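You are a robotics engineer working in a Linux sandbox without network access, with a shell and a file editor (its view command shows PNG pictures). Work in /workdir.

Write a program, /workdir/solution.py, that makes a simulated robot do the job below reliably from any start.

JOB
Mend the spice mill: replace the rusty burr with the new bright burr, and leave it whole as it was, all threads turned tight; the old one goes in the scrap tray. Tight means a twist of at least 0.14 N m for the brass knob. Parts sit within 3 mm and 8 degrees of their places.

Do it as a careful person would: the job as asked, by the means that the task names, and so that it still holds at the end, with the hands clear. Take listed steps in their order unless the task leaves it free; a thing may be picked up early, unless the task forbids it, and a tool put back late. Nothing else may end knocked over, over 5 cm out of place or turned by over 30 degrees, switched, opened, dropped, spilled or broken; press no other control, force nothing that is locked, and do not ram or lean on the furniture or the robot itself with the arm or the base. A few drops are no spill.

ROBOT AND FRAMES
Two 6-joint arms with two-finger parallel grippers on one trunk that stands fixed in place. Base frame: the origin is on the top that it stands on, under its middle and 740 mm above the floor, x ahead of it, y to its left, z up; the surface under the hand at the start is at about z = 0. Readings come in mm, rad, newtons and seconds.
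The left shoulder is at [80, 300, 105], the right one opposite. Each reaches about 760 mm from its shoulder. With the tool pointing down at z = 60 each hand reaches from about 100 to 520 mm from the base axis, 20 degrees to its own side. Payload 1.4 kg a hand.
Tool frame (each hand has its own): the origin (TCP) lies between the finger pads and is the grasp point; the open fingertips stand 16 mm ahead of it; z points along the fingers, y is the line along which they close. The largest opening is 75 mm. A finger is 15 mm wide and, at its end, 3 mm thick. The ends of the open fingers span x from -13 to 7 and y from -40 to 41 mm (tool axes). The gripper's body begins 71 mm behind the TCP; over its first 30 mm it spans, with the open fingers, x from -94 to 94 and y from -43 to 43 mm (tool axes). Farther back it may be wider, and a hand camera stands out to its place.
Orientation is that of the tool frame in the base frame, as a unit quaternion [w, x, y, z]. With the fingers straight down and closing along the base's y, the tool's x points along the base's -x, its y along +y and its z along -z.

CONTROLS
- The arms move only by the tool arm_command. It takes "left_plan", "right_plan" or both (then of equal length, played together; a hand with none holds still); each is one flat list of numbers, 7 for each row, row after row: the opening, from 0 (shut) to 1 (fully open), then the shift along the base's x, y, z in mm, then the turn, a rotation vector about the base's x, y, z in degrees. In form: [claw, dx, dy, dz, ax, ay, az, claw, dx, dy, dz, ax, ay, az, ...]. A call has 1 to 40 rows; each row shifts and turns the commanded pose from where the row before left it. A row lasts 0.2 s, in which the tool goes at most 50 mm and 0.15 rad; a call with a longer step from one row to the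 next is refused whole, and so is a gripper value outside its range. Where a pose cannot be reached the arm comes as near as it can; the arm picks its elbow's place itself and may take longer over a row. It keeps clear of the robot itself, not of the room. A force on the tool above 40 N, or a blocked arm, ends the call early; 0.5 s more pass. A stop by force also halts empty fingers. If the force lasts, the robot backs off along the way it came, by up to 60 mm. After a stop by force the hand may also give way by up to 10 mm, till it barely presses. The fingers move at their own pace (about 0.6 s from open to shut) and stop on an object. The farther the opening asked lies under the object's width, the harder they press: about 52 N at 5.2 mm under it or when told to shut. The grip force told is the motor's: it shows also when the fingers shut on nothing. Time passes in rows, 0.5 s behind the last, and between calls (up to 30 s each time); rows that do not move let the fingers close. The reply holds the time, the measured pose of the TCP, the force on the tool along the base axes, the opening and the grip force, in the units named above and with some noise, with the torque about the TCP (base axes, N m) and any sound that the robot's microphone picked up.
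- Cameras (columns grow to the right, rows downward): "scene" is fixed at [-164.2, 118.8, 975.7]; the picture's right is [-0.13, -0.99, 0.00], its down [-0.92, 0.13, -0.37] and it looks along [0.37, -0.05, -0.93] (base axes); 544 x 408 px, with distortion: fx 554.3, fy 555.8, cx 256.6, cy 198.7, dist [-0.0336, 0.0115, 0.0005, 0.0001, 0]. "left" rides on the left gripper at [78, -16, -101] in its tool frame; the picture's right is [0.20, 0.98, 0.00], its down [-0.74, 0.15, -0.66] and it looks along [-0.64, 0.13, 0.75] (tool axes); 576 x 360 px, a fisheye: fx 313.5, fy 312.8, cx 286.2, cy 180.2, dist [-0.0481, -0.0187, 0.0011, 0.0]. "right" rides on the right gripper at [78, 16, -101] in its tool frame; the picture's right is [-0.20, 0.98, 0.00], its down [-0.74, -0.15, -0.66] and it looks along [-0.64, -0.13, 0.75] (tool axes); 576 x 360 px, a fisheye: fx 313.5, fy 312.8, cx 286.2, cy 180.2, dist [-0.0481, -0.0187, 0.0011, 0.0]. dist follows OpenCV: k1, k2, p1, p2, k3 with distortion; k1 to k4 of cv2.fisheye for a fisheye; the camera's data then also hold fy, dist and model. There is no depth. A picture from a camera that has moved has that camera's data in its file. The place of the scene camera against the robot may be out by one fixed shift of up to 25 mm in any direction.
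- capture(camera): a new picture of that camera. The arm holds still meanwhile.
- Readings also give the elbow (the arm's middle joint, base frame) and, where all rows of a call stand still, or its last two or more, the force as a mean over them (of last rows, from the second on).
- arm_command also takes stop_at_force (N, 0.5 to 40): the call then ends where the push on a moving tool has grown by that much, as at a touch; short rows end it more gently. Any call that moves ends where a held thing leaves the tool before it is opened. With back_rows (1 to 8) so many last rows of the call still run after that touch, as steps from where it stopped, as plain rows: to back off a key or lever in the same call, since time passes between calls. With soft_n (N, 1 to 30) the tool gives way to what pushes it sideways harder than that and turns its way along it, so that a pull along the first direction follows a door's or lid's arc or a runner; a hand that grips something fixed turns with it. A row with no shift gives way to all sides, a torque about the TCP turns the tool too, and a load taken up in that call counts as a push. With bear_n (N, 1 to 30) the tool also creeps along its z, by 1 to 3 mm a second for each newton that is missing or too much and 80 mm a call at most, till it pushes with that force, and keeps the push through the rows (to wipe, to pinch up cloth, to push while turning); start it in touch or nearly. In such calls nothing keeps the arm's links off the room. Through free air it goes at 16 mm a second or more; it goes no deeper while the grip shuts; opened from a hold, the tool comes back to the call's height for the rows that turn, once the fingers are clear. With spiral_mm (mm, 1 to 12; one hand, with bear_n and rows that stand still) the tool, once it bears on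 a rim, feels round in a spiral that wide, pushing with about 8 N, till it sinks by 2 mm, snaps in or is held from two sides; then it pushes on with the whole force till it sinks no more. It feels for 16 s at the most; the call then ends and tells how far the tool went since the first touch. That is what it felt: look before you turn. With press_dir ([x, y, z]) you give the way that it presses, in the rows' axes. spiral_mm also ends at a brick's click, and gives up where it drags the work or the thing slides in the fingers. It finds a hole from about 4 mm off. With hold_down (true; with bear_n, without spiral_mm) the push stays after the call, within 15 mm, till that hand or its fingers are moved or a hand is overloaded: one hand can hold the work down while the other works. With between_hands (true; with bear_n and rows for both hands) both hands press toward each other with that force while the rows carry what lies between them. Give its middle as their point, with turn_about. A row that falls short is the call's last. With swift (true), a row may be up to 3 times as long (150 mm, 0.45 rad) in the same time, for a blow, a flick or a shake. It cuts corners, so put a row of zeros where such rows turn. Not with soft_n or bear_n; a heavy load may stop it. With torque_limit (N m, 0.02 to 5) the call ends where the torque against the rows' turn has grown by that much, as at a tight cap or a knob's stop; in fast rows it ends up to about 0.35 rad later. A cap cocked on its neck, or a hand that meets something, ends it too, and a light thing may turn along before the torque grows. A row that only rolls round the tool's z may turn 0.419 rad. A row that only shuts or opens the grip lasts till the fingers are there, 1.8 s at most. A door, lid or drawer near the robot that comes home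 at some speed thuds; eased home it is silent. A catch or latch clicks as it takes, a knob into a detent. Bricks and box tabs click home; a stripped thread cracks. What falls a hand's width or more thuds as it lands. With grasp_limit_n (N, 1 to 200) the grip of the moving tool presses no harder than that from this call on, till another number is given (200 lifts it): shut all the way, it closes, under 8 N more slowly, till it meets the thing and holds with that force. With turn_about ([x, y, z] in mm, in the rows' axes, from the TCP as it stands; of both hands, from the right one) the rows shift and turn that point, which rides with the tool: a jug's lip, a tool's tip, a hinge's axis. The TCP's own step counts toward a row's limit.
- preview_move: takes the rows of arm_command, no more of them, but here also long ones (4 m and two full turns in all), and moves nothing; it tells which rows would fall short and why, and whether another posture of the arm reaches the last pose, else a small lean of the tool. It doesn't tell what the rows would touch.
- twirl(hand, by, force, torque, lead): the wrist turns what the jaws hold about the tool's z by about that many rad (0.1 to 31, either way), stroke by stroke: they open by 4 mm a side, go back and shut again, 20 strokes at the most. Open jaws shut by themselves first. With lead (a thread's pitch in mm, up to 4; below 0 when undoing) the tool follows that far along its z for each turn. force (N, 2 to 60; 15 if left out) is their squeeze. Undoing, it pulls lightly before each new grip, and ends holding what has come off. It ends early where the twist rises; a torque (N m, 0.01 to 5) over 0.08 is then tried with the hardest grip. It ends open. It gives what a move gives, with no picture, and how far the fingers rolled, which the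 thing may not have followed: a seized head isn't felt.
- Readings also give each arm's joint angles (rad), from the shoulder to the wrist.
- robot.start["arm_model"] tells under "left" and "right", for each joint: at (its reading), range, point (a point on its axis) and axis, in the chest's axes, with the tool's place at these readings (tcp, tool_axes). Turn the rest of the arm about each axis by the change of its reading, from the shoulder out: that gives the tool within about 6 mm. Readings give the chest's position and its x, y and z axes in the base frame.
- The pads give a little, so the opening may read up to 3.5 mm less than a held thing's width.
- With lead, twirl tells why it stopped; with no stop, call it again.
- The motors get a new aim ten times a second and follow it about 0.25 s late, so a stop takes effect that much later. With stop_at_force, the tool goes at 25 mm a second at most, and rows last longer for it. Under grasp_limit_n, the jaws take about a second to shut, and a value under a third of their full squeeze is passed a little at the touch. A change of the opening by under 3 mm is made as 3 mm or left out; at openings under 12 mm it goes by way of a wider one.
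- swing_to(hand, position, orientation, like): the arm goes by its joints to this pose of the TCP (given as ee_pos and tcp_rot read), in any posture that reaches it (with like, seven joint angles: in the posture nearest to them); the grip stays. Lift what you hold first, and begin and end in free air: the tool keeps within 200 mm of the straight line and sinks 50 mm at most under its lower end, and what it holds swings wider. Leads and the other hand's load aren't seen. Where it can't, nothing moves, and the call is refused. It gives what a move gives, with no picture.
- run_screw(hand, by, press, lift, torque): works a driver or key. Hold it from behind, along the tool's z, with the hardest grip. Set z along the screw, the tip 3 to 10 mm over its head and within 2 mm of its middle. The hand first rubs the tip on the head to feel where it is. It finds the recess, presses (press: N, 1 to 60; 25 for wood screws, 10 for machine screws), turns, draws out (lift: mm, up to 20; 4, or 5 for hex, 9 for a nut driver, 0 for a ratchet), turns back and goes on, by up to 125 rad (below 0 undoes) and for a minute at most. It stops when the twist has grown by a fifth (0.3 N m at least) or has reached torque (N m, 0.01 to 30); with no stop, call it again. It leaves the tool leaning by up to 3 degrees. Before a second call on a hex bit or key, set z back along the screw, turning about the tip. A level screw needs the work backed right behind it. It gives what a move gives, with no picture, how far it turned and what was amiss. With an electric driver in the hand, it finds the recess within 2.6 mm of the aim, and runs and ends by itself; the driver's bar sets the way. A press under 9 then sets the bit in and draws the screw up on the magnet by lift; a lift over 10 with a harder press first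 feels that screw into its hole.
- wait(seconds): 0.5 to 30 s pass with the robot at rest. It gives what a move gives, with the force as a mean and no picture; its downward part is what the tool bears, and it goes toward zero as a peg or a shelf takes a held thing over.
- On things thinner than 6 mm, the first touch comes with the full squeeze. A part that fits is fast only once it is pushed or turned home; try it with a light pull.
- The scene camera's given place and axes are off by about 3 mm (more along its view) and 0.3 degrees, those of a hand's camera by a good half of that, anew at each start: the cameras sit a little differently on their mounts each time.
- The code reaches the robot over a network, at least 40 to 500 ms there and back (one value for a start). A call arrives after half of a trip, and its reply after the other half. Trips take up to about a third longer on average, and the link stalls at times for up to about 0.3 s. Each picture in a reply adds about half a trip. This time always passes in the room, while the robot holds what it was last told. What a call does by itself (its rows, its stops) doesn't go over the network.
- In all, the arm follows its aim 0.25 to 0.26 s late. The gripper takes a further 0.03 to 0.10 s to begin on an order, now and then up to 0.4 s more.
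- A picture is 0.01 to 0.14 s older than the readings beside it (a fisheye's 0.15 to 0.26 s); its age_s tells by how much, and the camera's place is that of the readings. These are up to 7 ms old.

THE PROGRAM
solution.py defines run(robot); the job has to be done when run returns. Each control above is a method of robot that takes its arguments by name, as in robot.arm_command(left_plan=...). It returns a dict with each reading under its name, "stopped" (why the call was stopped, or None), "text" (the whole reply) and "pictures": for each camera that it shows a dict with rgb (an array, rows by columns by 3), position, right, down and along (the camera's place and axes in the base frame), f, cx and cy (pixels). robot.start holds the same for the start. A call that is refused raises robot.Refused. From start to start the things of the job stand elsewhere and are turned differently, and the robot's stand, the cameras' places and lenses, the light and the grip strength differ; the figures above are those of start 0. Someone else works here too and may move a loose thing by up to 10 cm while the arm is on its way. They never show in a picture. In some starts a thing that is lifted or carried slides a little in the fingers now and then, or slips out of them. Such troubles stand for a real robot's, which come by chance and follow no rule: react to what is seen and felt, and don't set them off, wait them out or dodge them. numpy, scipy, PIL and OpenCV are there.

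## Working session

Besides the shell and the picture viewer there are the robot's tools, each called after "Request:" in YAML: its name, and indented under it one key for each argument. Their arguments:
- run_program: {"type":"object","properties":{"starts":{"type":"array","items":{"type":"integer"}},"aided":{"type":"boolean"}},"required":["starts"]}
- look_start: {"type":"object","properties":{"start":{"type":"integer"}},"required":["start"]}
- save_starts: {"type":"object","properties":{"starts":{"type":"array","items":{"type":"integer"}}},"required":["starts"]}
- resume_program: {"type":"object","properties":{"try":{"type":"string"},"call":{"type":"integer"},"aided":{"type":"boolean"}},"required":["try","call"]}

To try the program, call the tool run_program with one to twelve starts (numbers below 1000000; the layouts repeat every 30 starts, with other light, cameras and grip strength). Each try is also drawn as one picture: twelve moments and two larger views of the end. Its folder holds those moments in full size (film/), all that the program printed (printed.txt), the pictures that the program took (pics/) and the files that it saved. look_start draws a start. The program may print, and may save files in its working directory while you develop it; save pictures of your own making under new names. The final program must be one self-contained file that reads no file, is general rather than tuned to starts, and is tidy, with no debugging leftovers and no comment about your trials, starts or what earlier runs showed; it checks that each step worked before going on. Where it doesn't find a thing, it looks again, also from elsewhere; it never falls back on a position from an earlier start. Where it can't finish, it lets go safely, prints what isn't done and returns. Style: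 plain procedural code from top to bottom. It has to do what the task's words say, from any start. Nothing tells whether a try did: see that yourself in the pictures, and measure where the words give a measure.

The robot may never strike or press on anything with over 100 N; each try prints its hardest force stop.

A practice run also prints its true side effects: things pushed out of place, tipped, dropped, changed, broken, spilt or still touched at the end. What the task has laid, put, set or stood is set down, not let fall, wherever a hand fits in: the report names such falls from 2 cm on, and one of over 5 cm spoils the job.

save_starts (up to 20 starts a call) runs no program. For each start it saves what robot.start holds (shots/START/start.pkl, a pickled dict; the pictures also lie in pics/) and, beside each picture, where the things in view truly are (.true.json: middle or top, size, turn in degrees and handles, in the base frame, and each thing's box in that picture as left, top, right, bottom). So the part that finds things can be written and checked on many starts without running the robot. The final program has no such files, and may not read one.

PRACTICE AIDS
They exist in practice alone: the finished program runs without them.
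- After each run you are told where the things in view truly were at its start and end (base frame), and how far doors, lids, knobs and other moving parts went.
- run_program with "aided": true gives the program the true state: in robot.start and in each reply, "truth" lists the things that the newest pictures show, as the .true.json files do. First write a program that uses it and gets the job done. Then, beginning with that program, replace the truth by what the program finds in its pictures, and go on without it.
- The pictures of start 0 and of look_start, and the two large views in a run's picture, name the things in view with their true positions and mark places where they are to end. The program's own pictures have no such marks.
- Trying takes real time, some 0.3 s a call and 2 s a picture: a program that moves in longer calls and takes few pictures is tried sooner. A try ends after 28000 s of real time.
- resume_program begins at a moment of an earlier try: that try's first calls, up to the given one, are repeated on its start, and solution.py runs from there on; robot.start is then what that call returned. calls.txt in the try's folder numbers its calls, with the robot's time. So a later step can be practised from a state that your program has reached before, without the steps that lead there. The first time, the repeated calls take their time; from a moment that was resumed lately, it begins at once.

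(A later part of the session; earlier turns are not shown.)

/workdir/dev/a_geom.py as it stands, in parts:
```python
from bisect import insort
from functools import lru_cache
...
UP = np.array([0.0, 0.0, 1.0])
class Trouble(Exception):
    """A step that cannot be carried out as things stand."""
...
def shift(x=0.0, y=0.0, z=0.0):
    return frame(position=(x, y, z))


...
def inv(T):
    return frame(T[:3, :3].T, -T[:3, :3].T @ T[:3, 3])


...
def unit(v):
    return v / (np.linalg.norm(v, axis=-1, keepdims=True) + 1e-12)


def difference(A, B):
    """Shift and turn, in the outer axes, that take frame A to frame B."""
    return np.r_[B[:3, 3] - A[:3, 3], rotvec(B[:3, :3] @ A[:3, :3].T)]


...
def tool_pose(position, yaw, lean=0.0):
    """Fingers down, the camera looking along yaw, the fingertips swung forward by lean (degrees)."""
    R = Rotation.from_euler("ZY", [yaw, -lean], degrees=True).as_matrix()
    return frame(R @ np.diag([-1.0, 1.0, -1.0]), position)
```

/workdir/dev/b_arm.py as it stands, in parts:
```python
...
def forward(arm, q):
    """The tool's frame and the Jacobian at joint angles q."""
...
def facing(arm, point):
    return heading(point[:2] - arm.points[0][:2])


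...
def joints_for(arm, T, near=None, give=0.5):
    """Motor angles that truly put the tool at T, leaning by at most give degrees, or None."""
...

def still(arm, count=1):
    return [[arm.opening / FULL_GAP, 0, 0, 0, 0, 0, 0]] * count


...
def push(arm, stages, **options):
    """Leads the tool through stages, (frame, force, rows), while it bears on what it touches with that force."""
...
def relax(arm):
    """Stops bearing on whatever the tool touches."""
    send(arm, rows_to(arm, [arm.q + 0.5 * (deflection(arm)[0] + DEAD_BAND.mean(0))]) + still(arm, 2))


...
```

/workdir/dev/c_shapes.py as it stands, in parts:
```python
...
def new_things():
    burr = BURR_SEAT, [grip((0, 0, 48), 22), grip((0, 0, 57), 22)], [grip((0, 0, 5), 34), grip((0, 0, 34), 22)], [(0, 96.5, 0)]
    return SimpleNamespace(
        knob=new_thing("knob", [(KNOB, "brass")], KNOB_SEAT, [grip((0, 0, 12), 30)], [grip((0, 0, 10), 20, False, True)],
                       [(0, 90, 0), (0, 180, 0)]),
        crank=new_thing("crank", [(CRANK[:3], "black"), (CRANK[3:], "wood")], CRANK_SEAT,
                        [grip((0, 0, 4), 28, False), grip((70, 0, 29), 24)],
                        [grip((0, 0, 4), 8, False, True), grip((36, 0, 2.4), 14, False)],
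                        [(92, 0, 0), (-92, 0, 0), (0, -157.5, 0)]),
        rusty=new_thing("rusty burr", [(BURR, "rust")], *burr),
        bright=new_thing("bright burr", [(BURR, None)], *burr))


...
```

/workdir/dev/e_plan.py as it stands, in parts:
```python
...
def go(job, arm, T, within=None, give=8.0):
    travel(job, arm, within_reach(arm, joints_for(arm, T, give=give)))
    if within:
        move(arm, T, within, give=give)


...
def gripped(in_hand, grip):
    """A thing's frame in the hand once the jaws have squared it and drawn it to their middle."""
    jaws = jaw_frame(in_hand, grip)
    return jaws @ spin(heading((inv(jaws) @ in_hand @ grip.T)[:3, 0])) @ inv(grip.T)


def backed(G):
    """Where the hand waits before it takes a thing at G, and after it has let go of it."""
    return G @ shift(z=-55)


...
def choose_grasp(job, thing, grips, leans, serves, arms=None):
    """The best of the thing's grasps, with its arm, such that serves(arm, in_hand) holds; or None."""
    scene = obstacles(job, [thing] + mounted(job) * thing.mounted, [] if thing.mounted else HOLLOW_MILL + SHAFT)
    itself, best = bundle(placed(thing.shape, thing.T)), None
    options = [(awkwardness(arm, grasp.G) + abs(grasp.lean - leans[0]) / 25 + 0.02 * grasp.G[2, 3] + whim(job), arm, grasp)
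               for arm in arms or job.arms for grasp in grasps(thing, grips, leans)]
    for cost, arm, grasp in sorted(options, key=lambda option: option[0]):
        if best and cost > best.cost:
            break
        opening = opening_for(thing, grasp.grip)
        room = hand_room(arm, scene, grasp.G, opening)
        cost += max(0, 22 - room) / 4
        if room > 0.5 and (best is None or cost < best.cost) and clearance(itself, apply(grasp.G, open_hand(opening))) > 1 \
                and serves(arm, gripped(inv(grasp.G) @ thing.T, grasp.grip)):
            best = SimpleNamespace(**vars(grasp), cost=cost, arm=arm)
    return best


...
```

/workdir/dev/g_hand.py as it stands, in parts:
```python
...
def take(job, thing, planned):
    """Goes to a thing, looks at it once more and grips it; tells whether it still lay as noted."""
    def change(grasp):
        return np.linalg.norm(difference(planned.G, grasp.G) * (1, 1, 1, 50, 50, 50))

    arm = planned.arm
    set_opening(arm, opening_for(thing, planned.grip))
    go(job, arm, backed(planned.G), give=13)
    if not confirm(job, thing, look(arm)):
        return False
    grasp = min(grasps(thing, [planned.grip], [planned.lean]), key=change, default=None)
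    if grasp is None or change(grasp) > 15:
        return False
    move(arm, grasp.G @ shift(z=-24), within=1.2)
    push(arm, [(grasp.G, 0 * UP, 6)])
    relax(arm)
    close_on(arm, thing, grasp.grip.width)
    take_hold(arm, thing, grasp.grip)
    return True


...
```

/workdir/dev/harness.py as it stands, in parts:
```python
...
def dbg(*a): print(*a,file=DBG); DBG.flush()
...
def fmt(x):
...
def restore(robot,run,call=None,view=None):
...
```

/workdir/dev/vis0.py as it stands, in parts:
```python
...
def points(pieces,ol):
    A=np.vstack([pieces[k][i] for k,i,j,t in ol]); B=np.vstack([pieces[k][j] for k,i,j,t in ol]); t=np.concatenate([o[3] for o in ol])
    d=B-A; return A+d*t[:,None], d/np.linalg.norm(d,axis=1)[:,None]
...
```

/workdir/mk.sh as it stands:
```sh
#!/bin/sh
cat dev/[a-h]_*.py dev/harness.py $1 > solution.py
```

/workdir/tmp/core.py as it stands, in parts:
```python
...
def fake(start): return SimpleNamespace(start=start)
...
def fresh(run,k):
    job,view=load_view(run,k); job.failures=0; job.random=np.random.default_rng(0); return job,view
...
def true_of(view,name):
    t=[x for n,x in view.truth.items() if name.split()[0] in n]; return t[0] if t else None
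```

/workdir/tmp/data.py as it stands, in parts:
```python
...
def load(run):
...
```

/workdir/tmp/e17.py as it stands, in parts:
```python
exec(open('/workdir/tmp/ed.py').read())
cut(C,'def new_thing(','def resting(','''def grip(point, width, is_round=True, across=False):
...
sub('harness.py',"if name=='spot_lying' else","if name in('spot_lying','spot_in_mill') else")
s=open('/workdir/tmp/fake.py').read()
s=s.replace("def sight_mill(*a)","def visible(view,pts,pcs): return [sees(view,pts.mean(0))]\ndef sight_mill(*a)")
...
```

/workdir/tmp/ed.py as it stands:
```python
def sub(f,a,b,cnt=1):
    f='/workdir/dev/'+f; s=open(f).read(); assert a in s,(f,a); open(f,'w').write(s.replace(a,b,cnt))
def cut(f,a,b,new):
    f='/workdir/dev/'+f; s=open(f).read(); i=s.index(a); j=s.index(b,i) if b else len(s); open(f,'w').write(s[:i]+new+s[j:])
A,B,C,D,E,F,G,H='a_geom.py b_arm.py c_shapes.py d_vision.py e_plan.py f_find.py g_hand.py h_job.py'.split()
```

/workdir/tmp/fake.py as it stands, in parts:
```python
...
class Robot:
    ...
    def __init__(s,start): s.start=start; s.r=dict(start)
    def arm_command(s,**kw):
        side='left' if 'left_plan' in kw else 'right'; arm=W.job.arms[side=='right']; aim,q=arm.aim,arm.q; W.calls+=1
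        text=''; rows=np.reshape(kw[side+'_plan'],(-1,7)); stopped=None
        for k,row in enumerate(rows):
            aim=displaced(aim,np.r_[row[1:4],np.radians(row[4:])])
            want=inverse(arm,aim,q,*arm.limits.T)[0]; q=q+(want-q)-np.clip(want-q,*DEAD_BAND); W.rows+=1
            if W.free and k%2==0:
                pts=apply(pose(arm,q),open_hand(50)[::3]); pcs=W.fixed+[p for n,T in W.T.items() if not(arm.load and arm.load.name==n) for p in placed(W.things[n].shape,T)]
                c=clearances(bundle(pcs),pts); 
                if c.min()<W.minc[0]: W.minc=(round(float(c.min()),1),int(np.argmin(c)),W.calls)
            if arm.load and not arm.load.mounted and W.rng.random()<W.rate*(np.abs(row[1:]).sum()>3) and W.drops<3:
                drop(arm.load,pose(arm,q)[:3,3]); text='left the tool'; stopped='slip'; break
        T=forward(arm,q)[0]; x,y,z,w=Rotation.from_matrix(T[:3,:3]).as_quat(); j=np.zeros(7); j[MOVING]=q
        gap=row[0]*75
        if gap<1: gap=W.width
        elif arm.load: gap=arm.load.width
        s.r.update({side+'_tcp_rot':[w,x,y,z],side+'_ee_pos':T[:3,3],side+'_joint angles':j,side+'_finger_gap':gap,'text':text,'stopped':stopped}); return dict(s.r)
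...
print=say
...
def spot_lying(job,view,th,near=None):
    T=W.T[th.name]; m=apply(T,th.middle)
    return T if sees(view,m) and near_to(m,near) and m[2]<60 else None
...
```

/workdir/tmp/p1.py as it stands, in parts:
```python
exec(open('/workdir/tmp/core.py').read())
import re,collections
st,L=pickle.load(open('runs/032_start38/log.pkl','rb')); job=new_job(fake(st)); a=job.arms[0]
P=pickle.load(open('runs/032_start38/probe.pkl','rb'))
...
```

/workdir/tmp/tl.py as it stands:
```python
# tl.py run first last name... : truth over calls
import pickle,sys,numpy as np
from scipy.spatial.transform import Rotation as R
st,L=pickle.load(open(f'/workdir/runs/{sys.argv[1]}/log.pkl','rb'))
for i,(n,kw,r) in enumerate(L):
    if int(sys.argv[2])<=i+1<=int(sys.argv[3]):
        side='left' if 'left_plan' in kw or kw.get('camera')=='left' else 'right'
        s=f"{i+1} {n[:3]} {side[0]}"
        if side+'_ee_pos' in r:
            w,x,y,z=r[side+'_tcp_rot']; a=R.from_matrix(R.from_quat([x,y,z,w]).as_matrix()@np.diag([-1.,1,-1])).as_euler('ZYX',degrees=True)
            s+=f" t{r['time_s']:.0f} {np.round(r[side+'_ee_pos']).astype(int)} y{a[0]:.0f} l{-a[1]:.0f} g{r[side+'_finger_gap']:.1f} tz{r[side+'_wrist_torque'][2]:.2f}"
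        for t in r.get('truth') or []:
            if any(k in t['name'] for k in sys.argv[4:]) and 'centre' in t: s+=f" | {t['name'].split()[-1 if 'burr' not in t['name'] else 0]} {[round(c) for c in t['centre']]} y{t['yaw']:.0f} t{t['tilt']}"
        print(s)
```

```bash
cd /workdir && python3 - <<'E'
exec(open('tmp/ed.py').read())
sub(A,'from bisect import insort','import re\nfrom bisect import insort')
sub(B,'''def still(arm, count=1):''','''def allowed(arm, T):
    """Whether the robot's guard against touching itself lets the tool go to T and a little way all round it."""
    frames = [arm.aim] + [forward(arm, q)[0] for q in np.linspace(arm.q, joints_for(arm, T), 13)[1:]]
    frames += [shift(x, y) @ frames[-1] for x, y in ((8, 0), (0, 8), (-8, 0), (0, -8))]
    steps = np.array([difference(A, B) for A, B in zip(frames, frames[1:])])
    rows = np.c_[np.full(len(steps), 0.7), steps[:, :3], np.degrees(steps[:, 3:])]
    text = arm.robot.preview_move(**{arm.side + "_plan": rows.ravel().tolist()})["text"]
    return "robot's body" not in text or all(int(row) < 12 for row in re.findall(r"\\d+", text.split("(")[0]))


def still(arm, count=1):''')
sub(E,'''gripped(inv(grasp.G) @ thing.T, grasp.grip)):
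            best''','''gripped(inv(grasp.G) @ thing.T, grasp.grip)) and allowed(arm, grasp.G):
            best''')
sub(G,'''    push(arm, [(grasp.G, 0 * UP, 6)])
    relax(arm)
    close_on''','''    if push(arm, [(grasp.G, 0 * UP, 6)]):
        raise Trouble(f"the hand was stopped short of the {thing.name}")
    relax(arm)
    close_on''')
sub(C,'[(0, 90, 0), (0, 180, 0)]),','[(0, 47, 0), (0, 90, 0), (0, 180, 0)]),')
s=open('tmp/fake.py').read()
s=s.replace("    def arm_command(s,**kw):","    def preview_move(s,**kw): W.calls+=1; return {'text':''}\n    def arm_command(s,**kw):"); open('tmp/fake.py','w').write(s)
E
./mk.sh; cat > tmp/c12.py <<'E'
exec(open('/workdir/tmp/core.py').read())
ims=[]
for k in (36,37,38,39,42,43):
    job,v=fresh('031_start27',k); th=job.things.knob; th.T=None; t=true_of(v,'knob')
    T=spot_lying(job,v,th,np.array(t['centre'])); print(k,fmt(T),t['tilt'],job.scores)
E
python3 tmp/c12.py
```

```text
36 <336.1 170.9 -1.7 y48.4 t0.5> 0 [np.float64(0.92), np.float64(0.82), np.float64(0.81), np.float64(0.81)]
37 <334.7 171.7 6.7 y175.1 t46.7> 46 [np.float64(0.82), np.float64(0.86), np.float64(0.78), np.float64(0.8)]
38 <334.9 172.5 3.8 y176.4 t45.8> 46 [np.float64(0.78), np.float64(0.88), np.float64(0.7), np.float64(0.78)]
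39 <334.8 172.7 5.4 y178.1 t45.3> 46 [np.float64(0.76), np.float64(0.87), np.float64(0.75), np.float64(0.75)]
42 <264.4 223.4 1.7 y45.4 t1.3> 0 [np.float64(0.89), np.float64(0.81), np.float64(0.62), np.float64(0.75)]
43 <267.9 222.1 -1.2 y41.9 t0.8> 0 [np.float64(0.91), np.float64(0.82), np.float64(0.81), np.float64(0.81)]
```

Request:
run_program:
  starts: [38,68,59,89]
  aided: true

```text
start 38: the program ran to its end; ended at 823 s after 436 calls; force stops 0; side effects: none; picture: runs/033_start38/film.png
truly, at the start (base frame, mm): bright burr middle [34.0, 164.0, 36.0], turned -96.0 degrees; mill crank middle [185.0, 45.0, 123.0], turned -90.0 degrees; brass knob middle [185.0, 80.0, 124.0], turned -90.0 degrees; rusty burr middle [185.0, 80.0, 78.0], turned -90.0 degrees; scrap tray top [190.0, -120.0, 4.0], turned -90.0 degrees; mill leaflet middle [532.0, 197.0, 133.0], turned -85.0 degrees; scrap tray middle [190.0, -120.0, 13.0], turned -90.0 degrees
truly, at the end (base frame, mm): bright burr middle [34.0, 164.0, 36.0], turned -96.0 degrees; mill crank middle [322.0, 90.0, 21.0], turned -99.0 degrees; brass knob middle [272.0, 180.0, 10.0], turned -98.0 degrees; rusty burr middle [191.0, -118.0, 40.0], turned -42.0 degrees; scrap tray middle [190.0, -120.0, 13.0], turned -90.0 degrees; mill leaflet middle [532.0, 197.0, 133.0], turned -85.0 degrees
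fit_burr: the right arm was stopped on its way
fit_burr: the hand was stopped short of the bright burr
fit_burr: the left arm was stopped on its way
fit_burr: the left arm was stopped on its way
fit_burr: the left arm was stopped on its way
fit_burr: the hand was stopped short of the bright burr
fit_burr: the left arm was stopped on its way
fit_burr: the hand was stopped short of the bright burr
Not done: fit_burr, fit_crank, fit_knob, inspect_mill, inspect_tray

start 68: the program ran to its end; ended at 736 s after 336 calls; force stops 0; side effects: none; picture: runs/033_start68/film.png
truly, at the start (base frame, mm): bright burr middle [34.0, 164.0, 36.0], turned -96.0 degrees; mill crank middle [185.0, 45.0, 123.0], turned -90.0 degrees; brass knob middle [185.0, 80.0, 124.0], turned -90.0 degrees; rusty burr middle [185.0, 80.0, 78.0], turned -90.0 degrees; scrap tray top [190.0, -120.0, 4.0], turned -90.0 degrees; mill leaflet middle [532.0, 197.0, 133.0], turned -85.0 degrees; scrap tray middle [190.0, -120.0, 13.0], turned -90.0 degrees
truly, at the end (base frame, mm): bright burr middle [34.0, 164.0, 36.0], turned -96.0 degrees; mill crank middle [324.0, 92.0, 21.0], turned -66.0 degrees; brass knob middle [271.0, 184.0, 10.0], turned -125.0 degrees; rusty burr middle [190.0, -118.0, 40.0], turned -39.0 degrees; scrap tray middle [190.0, -120.0, 13.0], turned -90.0 degrees; mill leaflet middle [532.0, 197.0, 133.0], turned -85.0 degrees
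fit_burr: the right arm was stopped on its way
fit_burr: the right arm was stopped on its way
fit_burr: the right arm was stopped on its way
fit_burr: the left arm was stopped on its way
fit_burr: the right arm was stopped on its way
fit_burr: the left arm was stopped on its way
fit_burr: the left arm was stopped on its way
fit_burr: the left arm was stopped on its way
Not done: fit_burr, fit_crank, fit_knob, inspect_mill, inspect_tray

start 59: the program ran to its end; ended at 937 s after 369 calls; force stops 0; side effects: none; picture: runs/033_start59/film.png
truly, at the start (base frame, mm): bright burr middle [44.0, 130.0, 36.0], turned 74.0 degrees; mill crank middle [235.0, -5.0, 123.0], turned -90.0 degrees; brass knob middle [235.0, 30.0, 124.0], turned -90.0 degrees; rusty burr middle [235.0, 30.0, 78.0], turned -90.0 degrees; scrap tray top [240.0, -170.0, 4.0], turned -90.0 degrees; mill leaflet middle [565.0, 156.0, 133.0], turned -76.0 degrees; scrap tray middle [240.0, -170.0, 13.0], turned -90.0 degrees
truly, at the end (base frame, mm): bright burr middle [235.0, 30.0, 78.0], turned 179.0 degrees; mill crank middle [235.0, -5.0, 123.0], turned -91.0 degrees; brass knob middle [235.0, 30.0, 124.0], turned -74.0 degrees; rusty burr middle [242.0, -171.0, 40.0], turned -37.0 degrees; scrap tray top [240.0, -170.0, 4.0], turned -90.0 degrees; scrap tray middle [240.0, -170.0, 13.0], turned -90.0 degrees; mill leaflet middle [565.0, 156.0, 133.0], turned -76.0 degrees
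unscrew_knob: the knob slipped out of the fingers
The mill is mended.

start 89: the program ran to its end; ended at 882 s after 342 calls; force stops 0; side effects: none; picture: runs/033_start89/film.png
truly, at the start (base frame, mm): bright burr middle [44.0, 130.0, 36.0], turned 74.0 degrees; mill crank middle [235.0, -5.0, 123.0], turned -90.0 degrees; brass knob middle [235.0, 30.0, 124.0], turned -90.0 degrees; rusty burr middle [235.0, 30.0, 78.0], turned -90.0 degrees; scrap tray top [240.0, -170.0, 4.0], turned -90.0 degrees; mill leaflet middle [564.0, 155.0, 133.0], turned -75.0 degrees; scrap tray middle [240.0, -170.0, 13.0], turned -90.0 degrees
truly, at the end (base frame, mm): bright burr middle [235.0, 30.0, 78.0], turned 179.0 degrees; mill crank middle [235.0, -5.0, 123.0], turned -91.0 degrees; brass knob middle [235.0, 30.0, 124.0], turned -79.0 degrees; rusty burr middle [242.0, -174.0, 40.0], turned -37.0 degrees; scrap tray top [240.0, -170.0, 4.0], turned -90.0 degrees; scrap tray middle [240.0, -170.0, 13.0], turned -90.0 degrees; mill leaflet middle [564.0, 155.0, 133.0], turned -75.0 degrees
The mill is mended.
```

```bash
cd /workdir && for r in 38 68; do sed -n '/== fit_burr/,$p' runs/033_start$r/dbg.txt | grep -E "choose_grasp|rearr|shove|TROUB" | cut -c1-130 | head -22; python3 - $r <<'E'
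import pickle,sys
st,L=pickle.load(open(f'/workdir/runs/033_start{sys.argv[1]}/log.pkl','rb'))
for i,(n,kw,r) in enumerate(L):
    if 'out of reach' in r.get('text',''):
        s='left' if 'left_plan' in kw else 'right'
        print(i+1,s,r[s+'_ee_pos'],r[s+'_joint angles'],len(kw[s+'_plan'])//7,[l for l in r['text'].split('\n') if 'out of reach' in l][0][58:])
E
done; grep -E "choose_grasp.bright" runs/02[6-8]_start8/dbg.txt | cut -c1-150
```

```text
#225 choose_grasp(bright burr ( ) (18 12 24 30) <lambda> None) = right c5.7 [ 54 165  48] [105.  36.] TRUE [34.0, 164.0, 36.0] y-9
#289 choose_grasp(bright burr ( ) (18 12 24 30) <lambda> None) = right c5.4 [ 54 161  57] [105.  36.] TRUE [34.0, 164.0, 36.0] y-9
#340 choose_grasp(bright burr ( ) (18 12 24 30) <lambda> None) = right c5.9 [ 53 159  48] [ 0. 24.] TRUE [34.0, 164.0, 36.0] y-96.
 #343 take TROUBLE the right arm was stopped on its way
#351 choose_grasp(bright burr ( ) (18 12 24 30) <lambda> None) = left c3.9 [ 53 159  57] [180.  18.] TRUE [34.0, 164.0, 36.0] y-96
 #360 take TROUBLE the hand was stopped short of the bright burr
#373 choose_grasp(bright burr ( ) (18 12 24 30) <lambda> None) = left c5.2 [ 48 165  48] [180.  12.] TRUE [34.0, 164.0, 36.0] y-96
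 #377 take TROUBLE the left arm was stopped on its way
#382 choose_grasp(bright burr ( ) (18 12 24 30) <lambda> None) = left c4.3 [ 47 163  48] [180.  18.] TRUE [34.0, 164.0, 36.0] y-96
 #386 take TROUBLE the left arm was stopped on its way
#394 choose_grasp(bright burr ( ) (18 12 24 30) <lambda> None) = left c4.5 [ 48 163  47] [180.  18.] TRUE [34.0, 164.0, 36.0] y-96
 #398 take TROUBLE the left arm was stopped on its way
#403 choose_grasp(bright burr ( ) (18 12 24 30) <lambda> None) = left c5.2 [ 48 163  56] [180.  18.] TRUE [34.0, 164.0, 36.0] y-96
 #409 take TROUBLE the hand was stopped short of the bright burr
#417 choose_grasp(bright burr ( ) (18 12 24 30) <lambda> None) = left c6.1 [ 48 164  56] [180.  24.] TRUE [34.0, 164.0, 36.0] y-96
 #421 take TROUBLE the left arm was stopped on its way
#427 choose_grasp(bright burr ( ) (18 12 24 30) <lambda> None) = left c6.1 [ 47 165  57] [165.  24.] TRUE [34.0, 164.0, 36.0] y-96
 #434 take TROUBLE the hand was stopped short of the bright burr
343 right [45.2, 152.2, 133.4] [1.637, 0.663, 0.0, 0.89, 1.489, 1.916, 1.606] 28  row 24 (row 24: the arm would meet the other arm; short by 5.0 mm and 0.0 rad)
360 left [56.4, 181.8, 78.0] [1.492, -0.546, 0.0, 2.389, 1.374, 1.237, -1.588] 7 row 1 (row 1: the arm would meet the robot's body; short by 5.0 mm and 0.017 rad)
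377 left [60.9, 188.9, 77.2] [1.578, -0.534, 0.0, 2.386, 1.382, 1.323, -1.482] 3 row 2 (row 2: the arm would meet the robot's body; short by 12.0 mm and 0.017 rad)
386 left [59.5, 182.1, 77.8] [1.459, -0.546, 0.0, 2.388, 1.379, 1.232, -1.604] 3 row 2 (row 2: the arm would meet the robot's body; short by 11.0 mm and 0.0 rad)
398 left [58.7, 180.1, 78.2] [1.431, -0.536, 0.0, 2.384, 1.384, 1.21, -1.655] 3 row 2 (row 2: the arm would meet the robot's body; short by 13.0 mm and 0.017 rad)
409 left [57.2, 184.4, 77.5] [1.48, -0.548, 0.0, 2.391, 1.382, 1.236, -1.592] 7 row 1 (row 1: the arm would meet the robot's body; short by 6.0 mm and 0.0 rad)
421 left [58.9, 185.8, 78.1] [1.33, -0.492, 0.0, 2.377, 1.438, 1.15, -1.751] 3 row 2 (row 2: the arm would meet the robot's body; short by 6.0 mm and 0.017 rad)
434 left [54.6, 180.6, 78.2] [1.361, -0.435, 0.0, 2.353, 1.48, 1.157, -1.998] 7 row 3 (row 3: the arm would meet the robot's body; short by 4.0 mm and 0.0 rad)
#238 choose_grasp(bright burr ( ) (18 12 24 30) <lambda> None) = right c5.2 [ 50 159  48] [165.  18.] TRUE [34.0, 164.0, 36.0] y-9
 #244 take TROUBLE the right arm was stopped on its way
#249 choose_grasp(bright burr ( ) (18 12 24 30) <lambda> None) = left c5.3 [ 40 167  50] [-15.  18.] TRUE [34.0, 164.0, 36.0] y-96
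 #251 take TROUBLE the right arm was stopped on its way
#256 choose_grasp(bright burr ( ) (18 12 24 30) <lambda> None) = left c5.4 [ 40 167  59] [-15.  18.] TRUE [34.0, 164.0, 36.0] y-96
 #258 take TROUBLE the right arm was stopped on its way
#262 choose_grasp(bright burr ( ) (18 12 24 30) <lambda> None) = left c5.2 [ 40 167  50] [180.  18.] TRUE [34.0, 164.0, 36.0] y-96
 #268 take TROUBLE the left arm was stopped on its way
#294 choose_grasp(bright burr ( ) (18 12 24 30) <lambda> None) = right c6.5 [ 43 163  57] [180.  18.] TRUE [34.0, 164.0, 36.0] y-9
 #298 take TROUBLE the right arm was stopped on its way
#303 choose_grasp(bright burr ( ) (18 12 24 30) <lambda> None) = left c5.1 [ 43 163  48] [165.  18.] TRUE [34.0, 164.0, 36.0] y-96
 #310 take TROUBLE the left arm was stopped on its way
#317 choose_grasp(bright burr ( ) (18 12 24 30) <lambda> None) = left c6.5 [ 45 163  58] [165.  24.] TRUE [34.0, 164.0, 36.0] y-96
 #321 take TROUBLE the left arm was stopped on its way
#330 choose_grasp(bright burr ( ) (18 12 24 30) <lambda> None) = left c5.7 [ 45 164  48] [180.  12.] TRUE [34.0, 164.0, 36.0] y-96
 #334 take TROUBLE the left arm was stopped on its way
244 right [30.7, 173.2, 86.7] [1.599, 0.754, 0.0, 0.925, 1.319, 1.227, -1.295] 3  row 2 (row 2: the arm would meet the other arm; short by 6.0 mm and 0.0 rad)
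251 right [31.0, 173.5, 132.9] [1.599, 0.757, 0.0, 0.735, 1.461, 1.229, -1.278] 37  row 3 (row 3: the arm would meet the other arm; short by 31.0 mm and 0.07 rad)
252 right [31.1, 172.8, 132.7] [1.599, 0.757, 0.0, 0.735, 1.464, 1.229, -1.278] 3  row 1 (row 1: the arm would meet the other arm; short by 7.0 mm and 0.017 rad)
258 right [30.6, 173.1, 132.9] [1.599, 0.759, 0.0, 0.731, 1.466, 1.229, -1.278] 40  row 1 (row 1: the arm would meet the other arm; short by 28.0 mm and 0.087 rad)
259 right [30.6, 173.3, 132.8] [1.599, 0.759, 0.0, 0.731, 1.466, 1.229, -1.278] 3  row 1 (row 1: the arm would meet the other arm; short by 7.0 mm and 0.017 rad)
268 left [57.1, 191.2, 78.8] [1.47, -0.567, 0.0, 2.396, 1.408, 1.232, -1.595] 3 row 2 (row 2: the arm would meet the robot's body; short by 15.0 mm and 0.017 rad)
298 right [33.2, 170.7, 130.4] [1.607, 0.735, 0.0, 0.782, 1.484, 1.258, -1.532] 9  row 8 (row 8: the arm would meet the other arm; short by 17.0 mm and 0.052 rad)
299 right [33.1, 170.8, 130.4] [1.607, 0.735, 0.0, 0.782, 1.484, 1.258, -1.534] 3  row 1 (row 1: the arm would meet the other arm; short by 5.0 mm and 0.017 rad)
310 left [60.0, 177.1, 79.6] [1.492, -0.494, 0.0, 2.358, 1.426, 1.267, -1.859] 3 row 2 (row 2: the arm would meet the robot's body; short by 11.0 mm and 0.017 rad)
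321 left [55.1, 181.4, 79.4] [1.358, -0.447, 0.0, 2.354, 1.485, 1.161, -2.014] 3 row 2 (row 2: the arm would meet the robot's body; short by 3.0 mm and 0.017 rad)
334 left [56.2, 180.3, 77.6] [1.602, -0.539, 0.0, 2.384, 1.351, 1.312, -1.489] 3 row 2 (row 2: the arm would meet the robot's body; short by 10.0 mm and 0.017 rad)grep: runs/02[6-8]_start8/dbg.txt: No such file or directory
```

View /workdir/runs/033_start68/film.png

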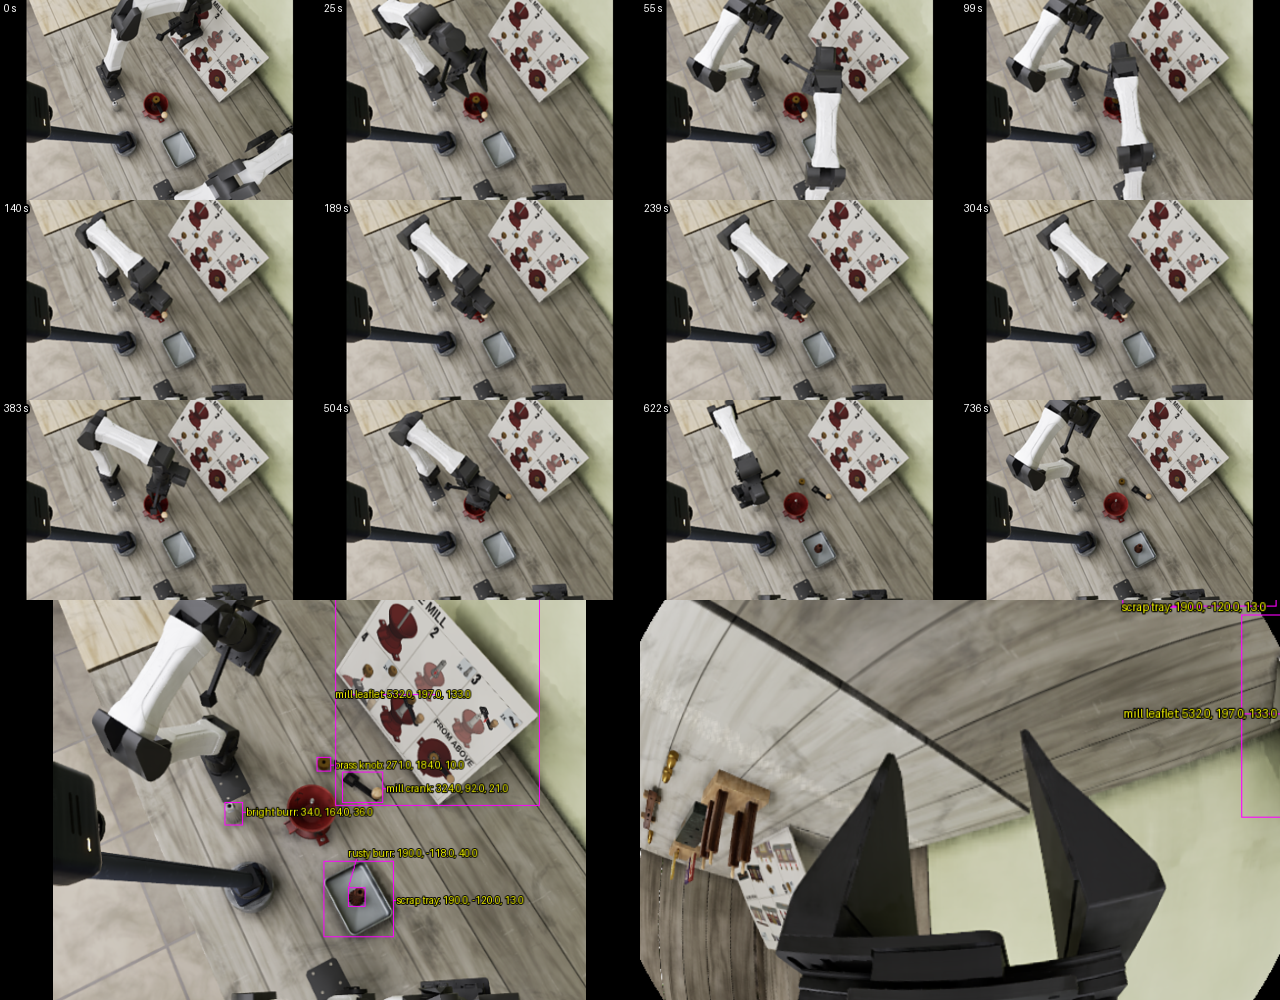

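```bash
cd /workdir && grep -h -E "choose_grasp.bright" runs/0*_start8/dbg.txt | cut -c1-150; cat > dev/ex17.py <<'E'
def main(robot):
    job=restore(robot,'031_start38',call=170); a=job.arms[0]; dbg(np.degrees(a.offsets),np.degrees(a.sag),a.trim)
    P=np.array([48,163,52.]); f=facing(a,P); inward=unit((a.points[0]-P)*(1,1,0))
    for lean in (-33,-24,-15,0,12,24,36,44):
        s=f'{lean:4d} '
        for turn in range(-105,106,15):
            G=tool_pose(P,f+turn,lean); q=joints_for(a,G)
            if q is None or joints_for(a,backed(G),give=12) is None: s+='   . '; continue
            res=[]
            for back in (0,-24):
                T=forward(a,joints_for(a,G@shift(z=back),give=12))[0]; far=joints_for(a,shift(*-60*inward+40*UP)@G,give=30)
                frames=[a.aim]+[forward(a,x)[0] for x in np.linspace(a.q,far,9)[1:]]+[shift(*d*inward)@T for d in range(-20,45,5)]
                st=np.array([difference(A,B) for A,B in zip(frames,frames[1:])]); rows=np.c_[np.full(len(st),.56),st[:,:3],np.degrees(st[:,3:])]
                t=robot.preview_move(left_plan=rows.ravel().tolist())['text']; r=[int(x) for x in re.findall(r'\d+',t.split('(')[0])]
                res.append(-20+5*(min(r)-9) if r else 45)
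            s+=f'{min(res):4d}'+('b' if 'body' in t else ' ')
        dbg(s)
E
./mk.sh dev/ex17.py
```

```text
(no output)
```

Request:
resume_program:
  try: "runs/031_start38"
  call: 170
  aided: true

```text
start 38: the program ran to its end; ended at 560 s after 212 calls; force stops 0; side effects: none; picture: runs/034_start38/film.png
truly, at the start (base frame, mm): bright burr middle [34.0, 164.0, 36.0], turned -96.0 degrees; mill crank middle [185.0, 45.0, 123.0], turned -90.0 degrees; brass knob middle [185.0, 80.0, 124.0], turned -90.0 degrees; rusty burr middle [185.0, 80.0, 78.0], turned -90.0 degrees; scrap tray top [190.0, -120.0, 4.0], turned -90.0 degrees; mill leaflet middle [532.0, 197.0, 133.0], turned -85.0 degrees; scrap tray middle [190.0, -120.0, 13.0], turned -90.0 degrees
truly, at the end (base frame, mm): bright burr middle [34.0, 164.0, 36.0], turned -96.0 degrees; mill crank middle [284.0, 308.0, 21.0], turned -27.0 degrees; brass knob middle [299.0, 157.0, 10.0], turned -131.0 degrees; rusty burr middle [194.0, -121.0, 40.0], turned -37.0 degrees; scrap tray top [190.0, -120.0, 4.0], turned -90.0 degrees; scrap tray middle [190.0, -120.0, 13.0], turned -90.0 degrees
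```

```bash
cd /workdir && cat runs/034_start38/dbg.txt
```

```text
[ 3.76  0.06 -0.63 -4.03  1.37 -0.61] [-0.08 -1.74  0.54 -0.13  0.1  -0.25] [ 0.31  0.71 -0.11]
 -33  -40b -40b -40b -40b -35b -35b   .    .    .  -10  -10   -5   -5   -5b -15b
 -24  -40b -40b -40b -35b -35b -30b -30b -25b  -5  -10  -10  -10   -5b -10b -15b
 -15  -40b -40b -40b -35b -35b -30b -30b   0b  -5  -10  -10  -10b -10b -10b -15b
   0  -20b -35b -35b -35b -30b -30b -20b -10b   0  -10b -10b -15b -15b -15b -20b
  12  -20b -20b -20b -15b -10b -20b -20b -20b  -5b -10b -15b -15b -40b -45b -40b
  24  -15b -15b -15b -15b -10b -20b -20b -20b -20b -10b -15b -45b -45b -45b   . 
  36    .    .  -10b -10b  -5b -20b -25b -25b -20b -15b -50b -50b -50b   .    . 
  44    .    .    .   -5b   0b -25b -25b -25b -20b -50b -50b -50b   .    .    . 
END 212 482.8 cpu 3.583198022
```

```bash
cd /workdir && ls -d runs/*_start8; python3 - <<'E'
s=open('/workdir/dev/ex17.py').read()
s=s.replace("res.append(-20+5*(min(r)-9) if r else 45)","res.append({-20+5*(k-9) for k in range(9,22) if k not in r})")
s=s.replace("""s+=f'{min(res):4d}'+('b' if 'body' in t else ' ')""","""ok=res[0]&res[1]; s+=f'{min(ok):3d}:{max(ok):<3d} ' if ok else '   x    '""").replace("s+='   . '","s+='   .    '").replace('-60*inward+40*UP','-20*inward+60*UP+(60,0,0)')
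open('/workdir/dev/ex17.py','w').write(s)
E
./mk.sh dev/ex17.py
```

```text
runs/022_start8
```

Request:
resume_program:
  try: "runs/031_start38"
  call: 170
  aided: true

```text
start 38: the program ran to its end; ended at 559 s after 212 calls; force stops 0; side effects: none; picture: runs/035_start38/film.png
truly, at the start (base frame, mm): bright burr middle [34.0, 164.0, 36.0], turned -96.0 degrees; mill crank middle [185.0, 45.0, 123.0], turned -90.0 degrees; brass knob middle [185.0, 80.0, 124.0], turned -90.0 degrees; rusty burr middle [185.0, 80.0, 78.0], turned -90.0 degrees; scrap tray top [190.0, -120.0, 4.0], turned -90.0 degrees; mill leaflet middle [532.0, 197.0, 133.0], turned -85.0 degrees; scrap tray middle [190.0, -120.0, 13.0], turned -90.0 degrees
truly, at the end (base frame, mm): bright burr middle [34.0, 164.0, 36.0], turned -96.0 degrees; mill crank middle [284.0, 308.0, 21.0], turned -27.0 degrees; brass knob middle [299.0, 157.0, 10.0], turned -131.0 degrees; rusty burr middle [194.0, -121.0, 40.0], turned -37.0 degrees; scrap tray top [190.0, -120.0, 4.0], turned -90.0 degrees; scrap tray middle [190.0, -120.0, 13.0], turned -90.0 degrees
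```

```bash
cd /workdir && cat runs/035_start38/dbg.txt
```

```text
[ 3.76  0.06 -0.63 -4.03  1.37 -0.61] [-0.08 -1.74  0.54 -0.13  0.1  -0.25] [ 0.31  0.71 -0.11]
 -33    x       x       x       x       x       x       .       .       .    -20:-15 -20:-15 -20:-10 -20:-10 -20:-10    x    
 -24    x    -20:-20    x       x       x       x       x    -20:-5  -20:-10 -20:-15 -20:-15 -20:-15 -20:-10 -20:-15 -20:-20 
 -15    x       x       x       x       x       x    -20:-5  -20:-5  -20:-10 -20:-15 -20:-15 -20:-15 -20:-15 -20:-15    x    
   0    x       x       x       x    -20:-15 -20:-15    x    -20:-15 -20:-10 -20:-15 -20:-15 -20:-20 -20:-20 -20:-20    x    
  12    x       x       x       x    -20:-15    x       x       x    -20:-10 -20:-15 -20:-20    x       x       x       x    
  24    x       x       x    -20:-20 -20:-15    x       x       x       x    -20:-15    x       x       x       x       .    
  36    .       .    -20:-15 -20:-15 -20:-10    x       x       x       x       x       x       x       x       .       .    
  44    .       .       .    -20:-10 -20:-5     x       x       x       x       x       x       x       .       .       .    
END 212 482.8 cpu 2.98405576
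```

```bash
cd /workdir && python3 - <<'E'
import pickle,numpy as np,glob
np.set_printoptions(suppress=True,precision=1,linewidth=200)
for d in sorted(glob.glob('runs/02[2-9]_*')+glob.glob('runs/03[13]_*'),key=lambda d:(int(d.split('start')[1])%30,d)):
    k=int(d.split('start')[1])
    if k%30 not in (8,29,2,5): continue
    try: S=pickle.load(open(d+'/state.pkl','rb')); s=S[max(S)]
    except Exception as e: continue
    print(d,*[np.degrees(a['offsets']) for a in s['arms']])
E
grep -n -i "bright" runs/022_start8/dbg.txt | head -12 | cut -c1-160; sed -n '/== fit_burr/,$p' runs/033_start38/dbg.txt | head -14 | cut -c1-160; python3 tmp/tl.py 033_start38 226 232 bright
```

```text
runs/031_start32 [ 0.7  0.4 -0.5  0.3 -0.3  0.6] [ 0.5  0.2 -0.3  1.5  1.8 -3.6]
runs/031_start35 [ 0.1  0.2 -0.7 -2.2  1.7  0.1] [ 0.7  0.1  0.3 -3.2  0.6  2.7]
runs/031_start38 [ 3.8  0.1 -0.6 -4.   1.4 -0.6] [-1.6  0.9 -0.1  2.2  2.3 -0.6]
runs/033_start38 [ 3.5  0.5 -0.9 -4.1  1.1 -0.8] [-1.9  0.7  0.2  2.2  2.3 -0.3]
runs/033_start68 [ 3.7  0.9 -1.6 -3.6  0.9 -0.4] [-2.   0.3  0.6  2.1  2.3 -0.5]
runs/033_start59 [-0.2  0.8 -0.2  0.7 -1.  -5.8] [-0.2 -0.3  0.5  0.6 -0.7  1. ]
runs/033_start89 [-0.   0.8 -0.5  1.2 -0.8 -5.6] [-0.1 -0.3  0.   0.9 -0.7  1.4]
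== fit_burr at call 184
#225 choose_grasp(bright burr ( ) (18 12 24 30) <lambda> None) = right c5.7 [ 54 165  48] [105.  36.] TRUE [34.0, 164.0, 36.0] y-96.0 t0
#225 t523 > take(bright burr right c5.7 [ 54 165  48] [105.  36.])
 #229 relocate(bright burr view30) = False TRUE [34.0, 164.0, 36.0] y-96.0 t0
#229 < take = False TRUE [34.0, 164.0, 36.0] y-96.0 t0
#229 t554 > find(bright burr)
 #233 spot_lying(view31 bright burr None) = None TRUE [34.0, 164.0, 36.0] y-96.0 t0 score 0.47 [0.41 0.47]
 #235 spot_lying(view32 bright burr None) = None TRUE [34.0, 164.0, 36.0] y-96.0 t0 score 0.41 [0.28 0.41]
 #237 spot_lying(view33 bright burr None) = None TRUE [34.0, 164.0, 36.0] y-96.0 t0 score 0.42 [0.34 0.42]
 #239 spot_bore(view34 None) = <51.9 160.4 -1.2 y-6.2 t0.3> 
 #241 spot_bore(view35 [ 52.02 160.5    0.  ]) = <53.7 161.5 -1.6 y76.8 t0.4> 
#289 choose_grasp(bright burr ( ) (18 12 24 30) <lambda> None) = right c5.4 [ 54 161  57] [105.  36.] TRUE [34.0, 164.0, 36.0] y-96.0 t0
#289 t607 > take(bright burr right c5.4 [ 54 161  57] [105.  36.])
 #293 relocate(bright burr view36) = False TRUE [34.0, 164.0, 36.0] y-96.0 t0
226 arm r t542 [ 190 -365  199] y-24 l24 g42.0 tz-0.05 | bright [34, 164, 36] y-96 t0
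227 arm l t547 [185 362 207] y25 l27 g40.8 tz0.09 | bright [34, 164, 36] y-96 t0
228 arm r t554 [ 38 138 101] y107 l39 g42.0 tz-0.07 | bright [34, 164, 36] y-96 t0
229 cap r | bright [34, 164, 36] y-96 t0
230 arm r t562 [ 192 -362  198] y-25 l24 g42.0 tz0.05 | bright [34, 164, 36] y-96 t0
231 arm l t567 [ 77 118 152] y18 l-1 g40.8 tz-0.07 | bright [34, 164, 36] y-96 t0
232 arm l t569 [ 77 118 151] y18 l-1 g75.0 tz-0.01 | bright [34, 164, 36] y-96 t0
```

```bash
cd /workdir && cat > dev/ex17.py <<'E'
def main(robot):
    job=restore(robot,'031_start38',call=170); a=job.arms[0]; a.offsets*=0; a.trim*=0
    go(job,a,tool_pose((130,170,140),-70,0)); dbg(a.aim[:3,3])
    for x in (55,):
      for yaw,lean,op in ((-90,0,.5),(-90,-24,.5),(-90,24,.5),(0,0,.5),(0,0,0),(0,20,.5),(180,20,.5),(-140,40,.5)):
        s=f'x{x} yaw{yaw} l{lean} o{op}:'
        for y in range(140,205,6):
            frames=[a.aim,tool_pose((x+30,y,125),(yaw-70 if yaw<100 else -250)/2,lean/2)]+[tool_pose((x,y,z),yaw,lean) for z in range(110,14,-3)]
            st=np.array([difference(A,B) for A,B in zip(frames,frames[1:])]); rows=np.c_[np.full(len(st),op),st[:,:3],np.degrees(st[:,3:])]
            t=robot.preview_move(left_plan=rows.ravel().tolist())['text']; r=[int(x) for x in re.findall(r'\d+',t.split('(')[0])]
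            s+=f' {y}:'+(f'{110-3*(min(r)-2)}'+('' if 'body' in t else 'j') if r else '-')
        dbg(s)
E
./mk.sh dev/ex17.py
```

```text
(no output)
```

Request:
resume_program:
  try: "runs/031_start38"
  call: 170
  aided: true

```text
start 38: the program ran to its end; ended at 520 s after 89 calls; force stops 0; side effects: none; picture: runs/036_start38/film.png
truly, at the start (base frame, mm): bright burr middle [34.0, 164.0, 36.0], turned -96.0 degrees; mill crank middle [185.0, 45.0, 123.0], turned -90.0 degrees; brass knob middle [185.0, 80.0, 124.0], turned -90.0 degrees; rusty burr middle [185.0, 80.0, 78.0], turned -90.0 degrees; scrap tray top [190.0, -120.0, 4.0], turned -90.0 degrees; mill leaflet middle [532.0, 197.0, 133.0], turned -85.0 degrees; scrap tray middle [190.0, -120.0, 13.0], turned -90.0 degrees
truly, at the end (base frame, mm): bright burr middle [34.0, 164.0, 36.0], turned -96.0 degrees; mill crank middle [284.0, 308.0, 21.0], turned -27.0 degrees; brass knob middle [299.0, 157.0, 10.0], turned -131.0 degrees; rusty burr middle [194.0, -121.0, 40.0], turned -37.0 degrees; scrap tray top [190.0, -120.0, 4.0], turned -90.0 degrees; scrap tray middle [190.0, -120.0, 13.0], turned -90.0 degrees; mill leaflet middle [532.0, 197.0, 133.0], turned -85.0 degrees
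```

```bash
cd /workdir && cat runs/036_start38/dbg.txt
```

```text
[129.03 172.15 140.99]
x55 yaw-90 l0 o0.5: 140:17 146:35 152:47 158:56 164:62 170:68 176:71 182:77 188:80 194:86 200:92
x55 yaw-90 l-24 o0.5: 140:71 146:35 152:35 158:32 164:23 170:- 176:- 182:65 188:68 194:71 200:71
x55 yaw-90 l24 o0.5: 140:104 146:107 152:110 158:110 164:110 170:110 176:110 182:110 188:110 194:110 200:110
x55 yaw0 l0 o0.5: 140:- 146:- 152:26 158:41 164:68 170:71 176:71 182:71 188:71 194:71 200:83
x55 yaw0 l0 o0: 140:- 146:- 152:26 158:41 164:68 170:71 176:71 182:71 188:71 194:71 200:83
x55 yaw0 l20 o0.5: 140:- 146:- 152:26 158:41 164:68 170:71 176:71 182:71 188:71 194:71 200:110j
x55 yaw180 l20 o0.5: 140:- 146:- 152:26 158:44 164:71 170:71 176:71 182:71 188:71 194:71 200:110j
x55 yaw-140 l40 o0.5: 140:29 146:35 152:41 158:47 164:53 170:59 176:71 182:80 188:86 194:95 200:110j
END 89 488.6 cpu 1.797696432
```

```bash
cd /workdir && python3 - <<'E'
import pickle,numpy as np
st,L=pickle.load(open('/workdir/runs/033_start38/log.pkl','rb'))
for i in list(range(184,188))+[224]+list(range(362,373))+[378,379,380,381]:
    n,kw,r=L[i]
    if n=='preview_move': print(i+1,list(kw),r['text'][:170])
E
```

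```text
185 ['left_plan'] left hand would fall short: row 12, 14 (row 12: the arm would meet the robot's body; short by 29.0 mm and 0.017 rad; no clear posture reaches the last pose from here)
186 ['left_plan'] left hand would fall short: row 12, 13, 14, 15, 16 (row 12: the arm would meet the robot's body; short by 26.0 mm and 0.209 rad; no clear posture reaches the last pose fr
187 ['left_plan'] left hand would fall short: row 11, 12, 13, 14, 15, 16 (row 11: the arm would meet the robot's body; short by 4.0 mm and 0.035 rad; no clear posture reaches the last pose
188 ['left_plan'] left hand would fall short: row 12, 14 (row 12: the arm would meet the robot's body; short by 29.0 mm and 0.017 rad; no clear posture reaches the last pose from here)
225 ['right_plan'] right hand would fall short: row 7, 8, 9, 10, 11, 12, 13, 14, 15, 16 (row 7: the arm would meet the other arm; short by 47.0 mm and 0.14 rad; no clear posture reaches the
363 ['left_plan'] left hand would fall short: row 5, 14 (row 5: the arm would meet the robot's body; short by 3.0 mm and 0.017 rad; no clear posture reaches the last pose from here)
364 ['left_plan'] left hand would fall short: row 14 (row 14: the arm would meet the robot's body; short by 4.0 mm and 0.0 rad; no clear posture reaches the last pose from here)
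365 ['left_plan'] left hand would fall short: row 1, 2, 3, 4, 5, 6, 7, 8, 9, 10, 11, 12, 13, 14, 15, 16 (row 1: the arm would meet the robot's body; short by 4.0 mm and 0.087 rad; no clear
366 ['left_plan'] left hand would fall short: row 1, 2, 3, 4, 5, 6, 7, 8, 9, 10, 11, 12, 13, 14, 15, 16 (row 1: the arm would meet the robot's body; short by 3.0 mm and 0.052 rad; no clear
367 ['left_plan'] left hand would fall short: row 1, 2, 3, 4, 5, 6, 7, 8, 9, 10, 11, 12, 13, 14, 15, 16 (row 1: the arm would meet the robot's body; short by 6.0 mm and 0.122 rad; no clear
368 ['left_plan'] left hand would fall short: row 1, 2, 3, 4, 5, 6, 7, 8, 9, 10, 11, 12, 13, 14, 15, 16 (row 1: the arm would meet the robot's body; short by 4.0 mm and 0.087 rad; no clear
369 ['left_plan'] left hand would fall short: row 14 (row 14: the arm would meet the robot's body; short by 4.0 mm and 0.0 rad; no clear posture reaches the last pose from here)
370 ['left_plan'] left hand would fall short: row 1, 2, 3, 4, 5, 6, 7, 8, 9, 10, 11, 12, 13, 14, 15, 16 (row 1: the arm would meet the robot's body; short by 7.0 mm and 0.14 rad; no clear 
371 ['left_plan'] left hand would fall short: row 5, 14 (row 5: the arm would meet the robot's body; short by 3.0 mm and 0.017 rad; no clear posture reaches the last pose from here)
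372 ['left_plan'] left hand would fall short: row 5 (row 5: the arm would meet the robot's body; short by 3.0 mm and 0.017 rad; no clear posture reaches the last pose from here)
373 ['left_plan'] left hand would fall short: row 5 (row 5: the arm would meet the robot's body; short by 3.0 mm and 0.017 rad; no clear posture reaches the last pose from here)
380 ['left_plan'] left hand would fall short: row 1, 2, 3, 4, 5, 6, 7, 8, 9, 10, 11, 12, 13, 14, 15, 16 (row 1: the arm would meet the robot's body; short by 3.0 mm and 0.07 rad; no clear 
381 ['left_plan'] left hand would fall short: row 3, 5, 9 (row 3: the arm would meet the robot's body; short by 3.0 mm and 0.017 rad; no clear posture reaches the last pose from here)
382 ['left_plan'] left hand would fall short: row 3, 5 (row 3: the arm would meet the robot's body; short by 3.0 mm and 0.0 rad; no clear posture reaches the last pose from here)
```

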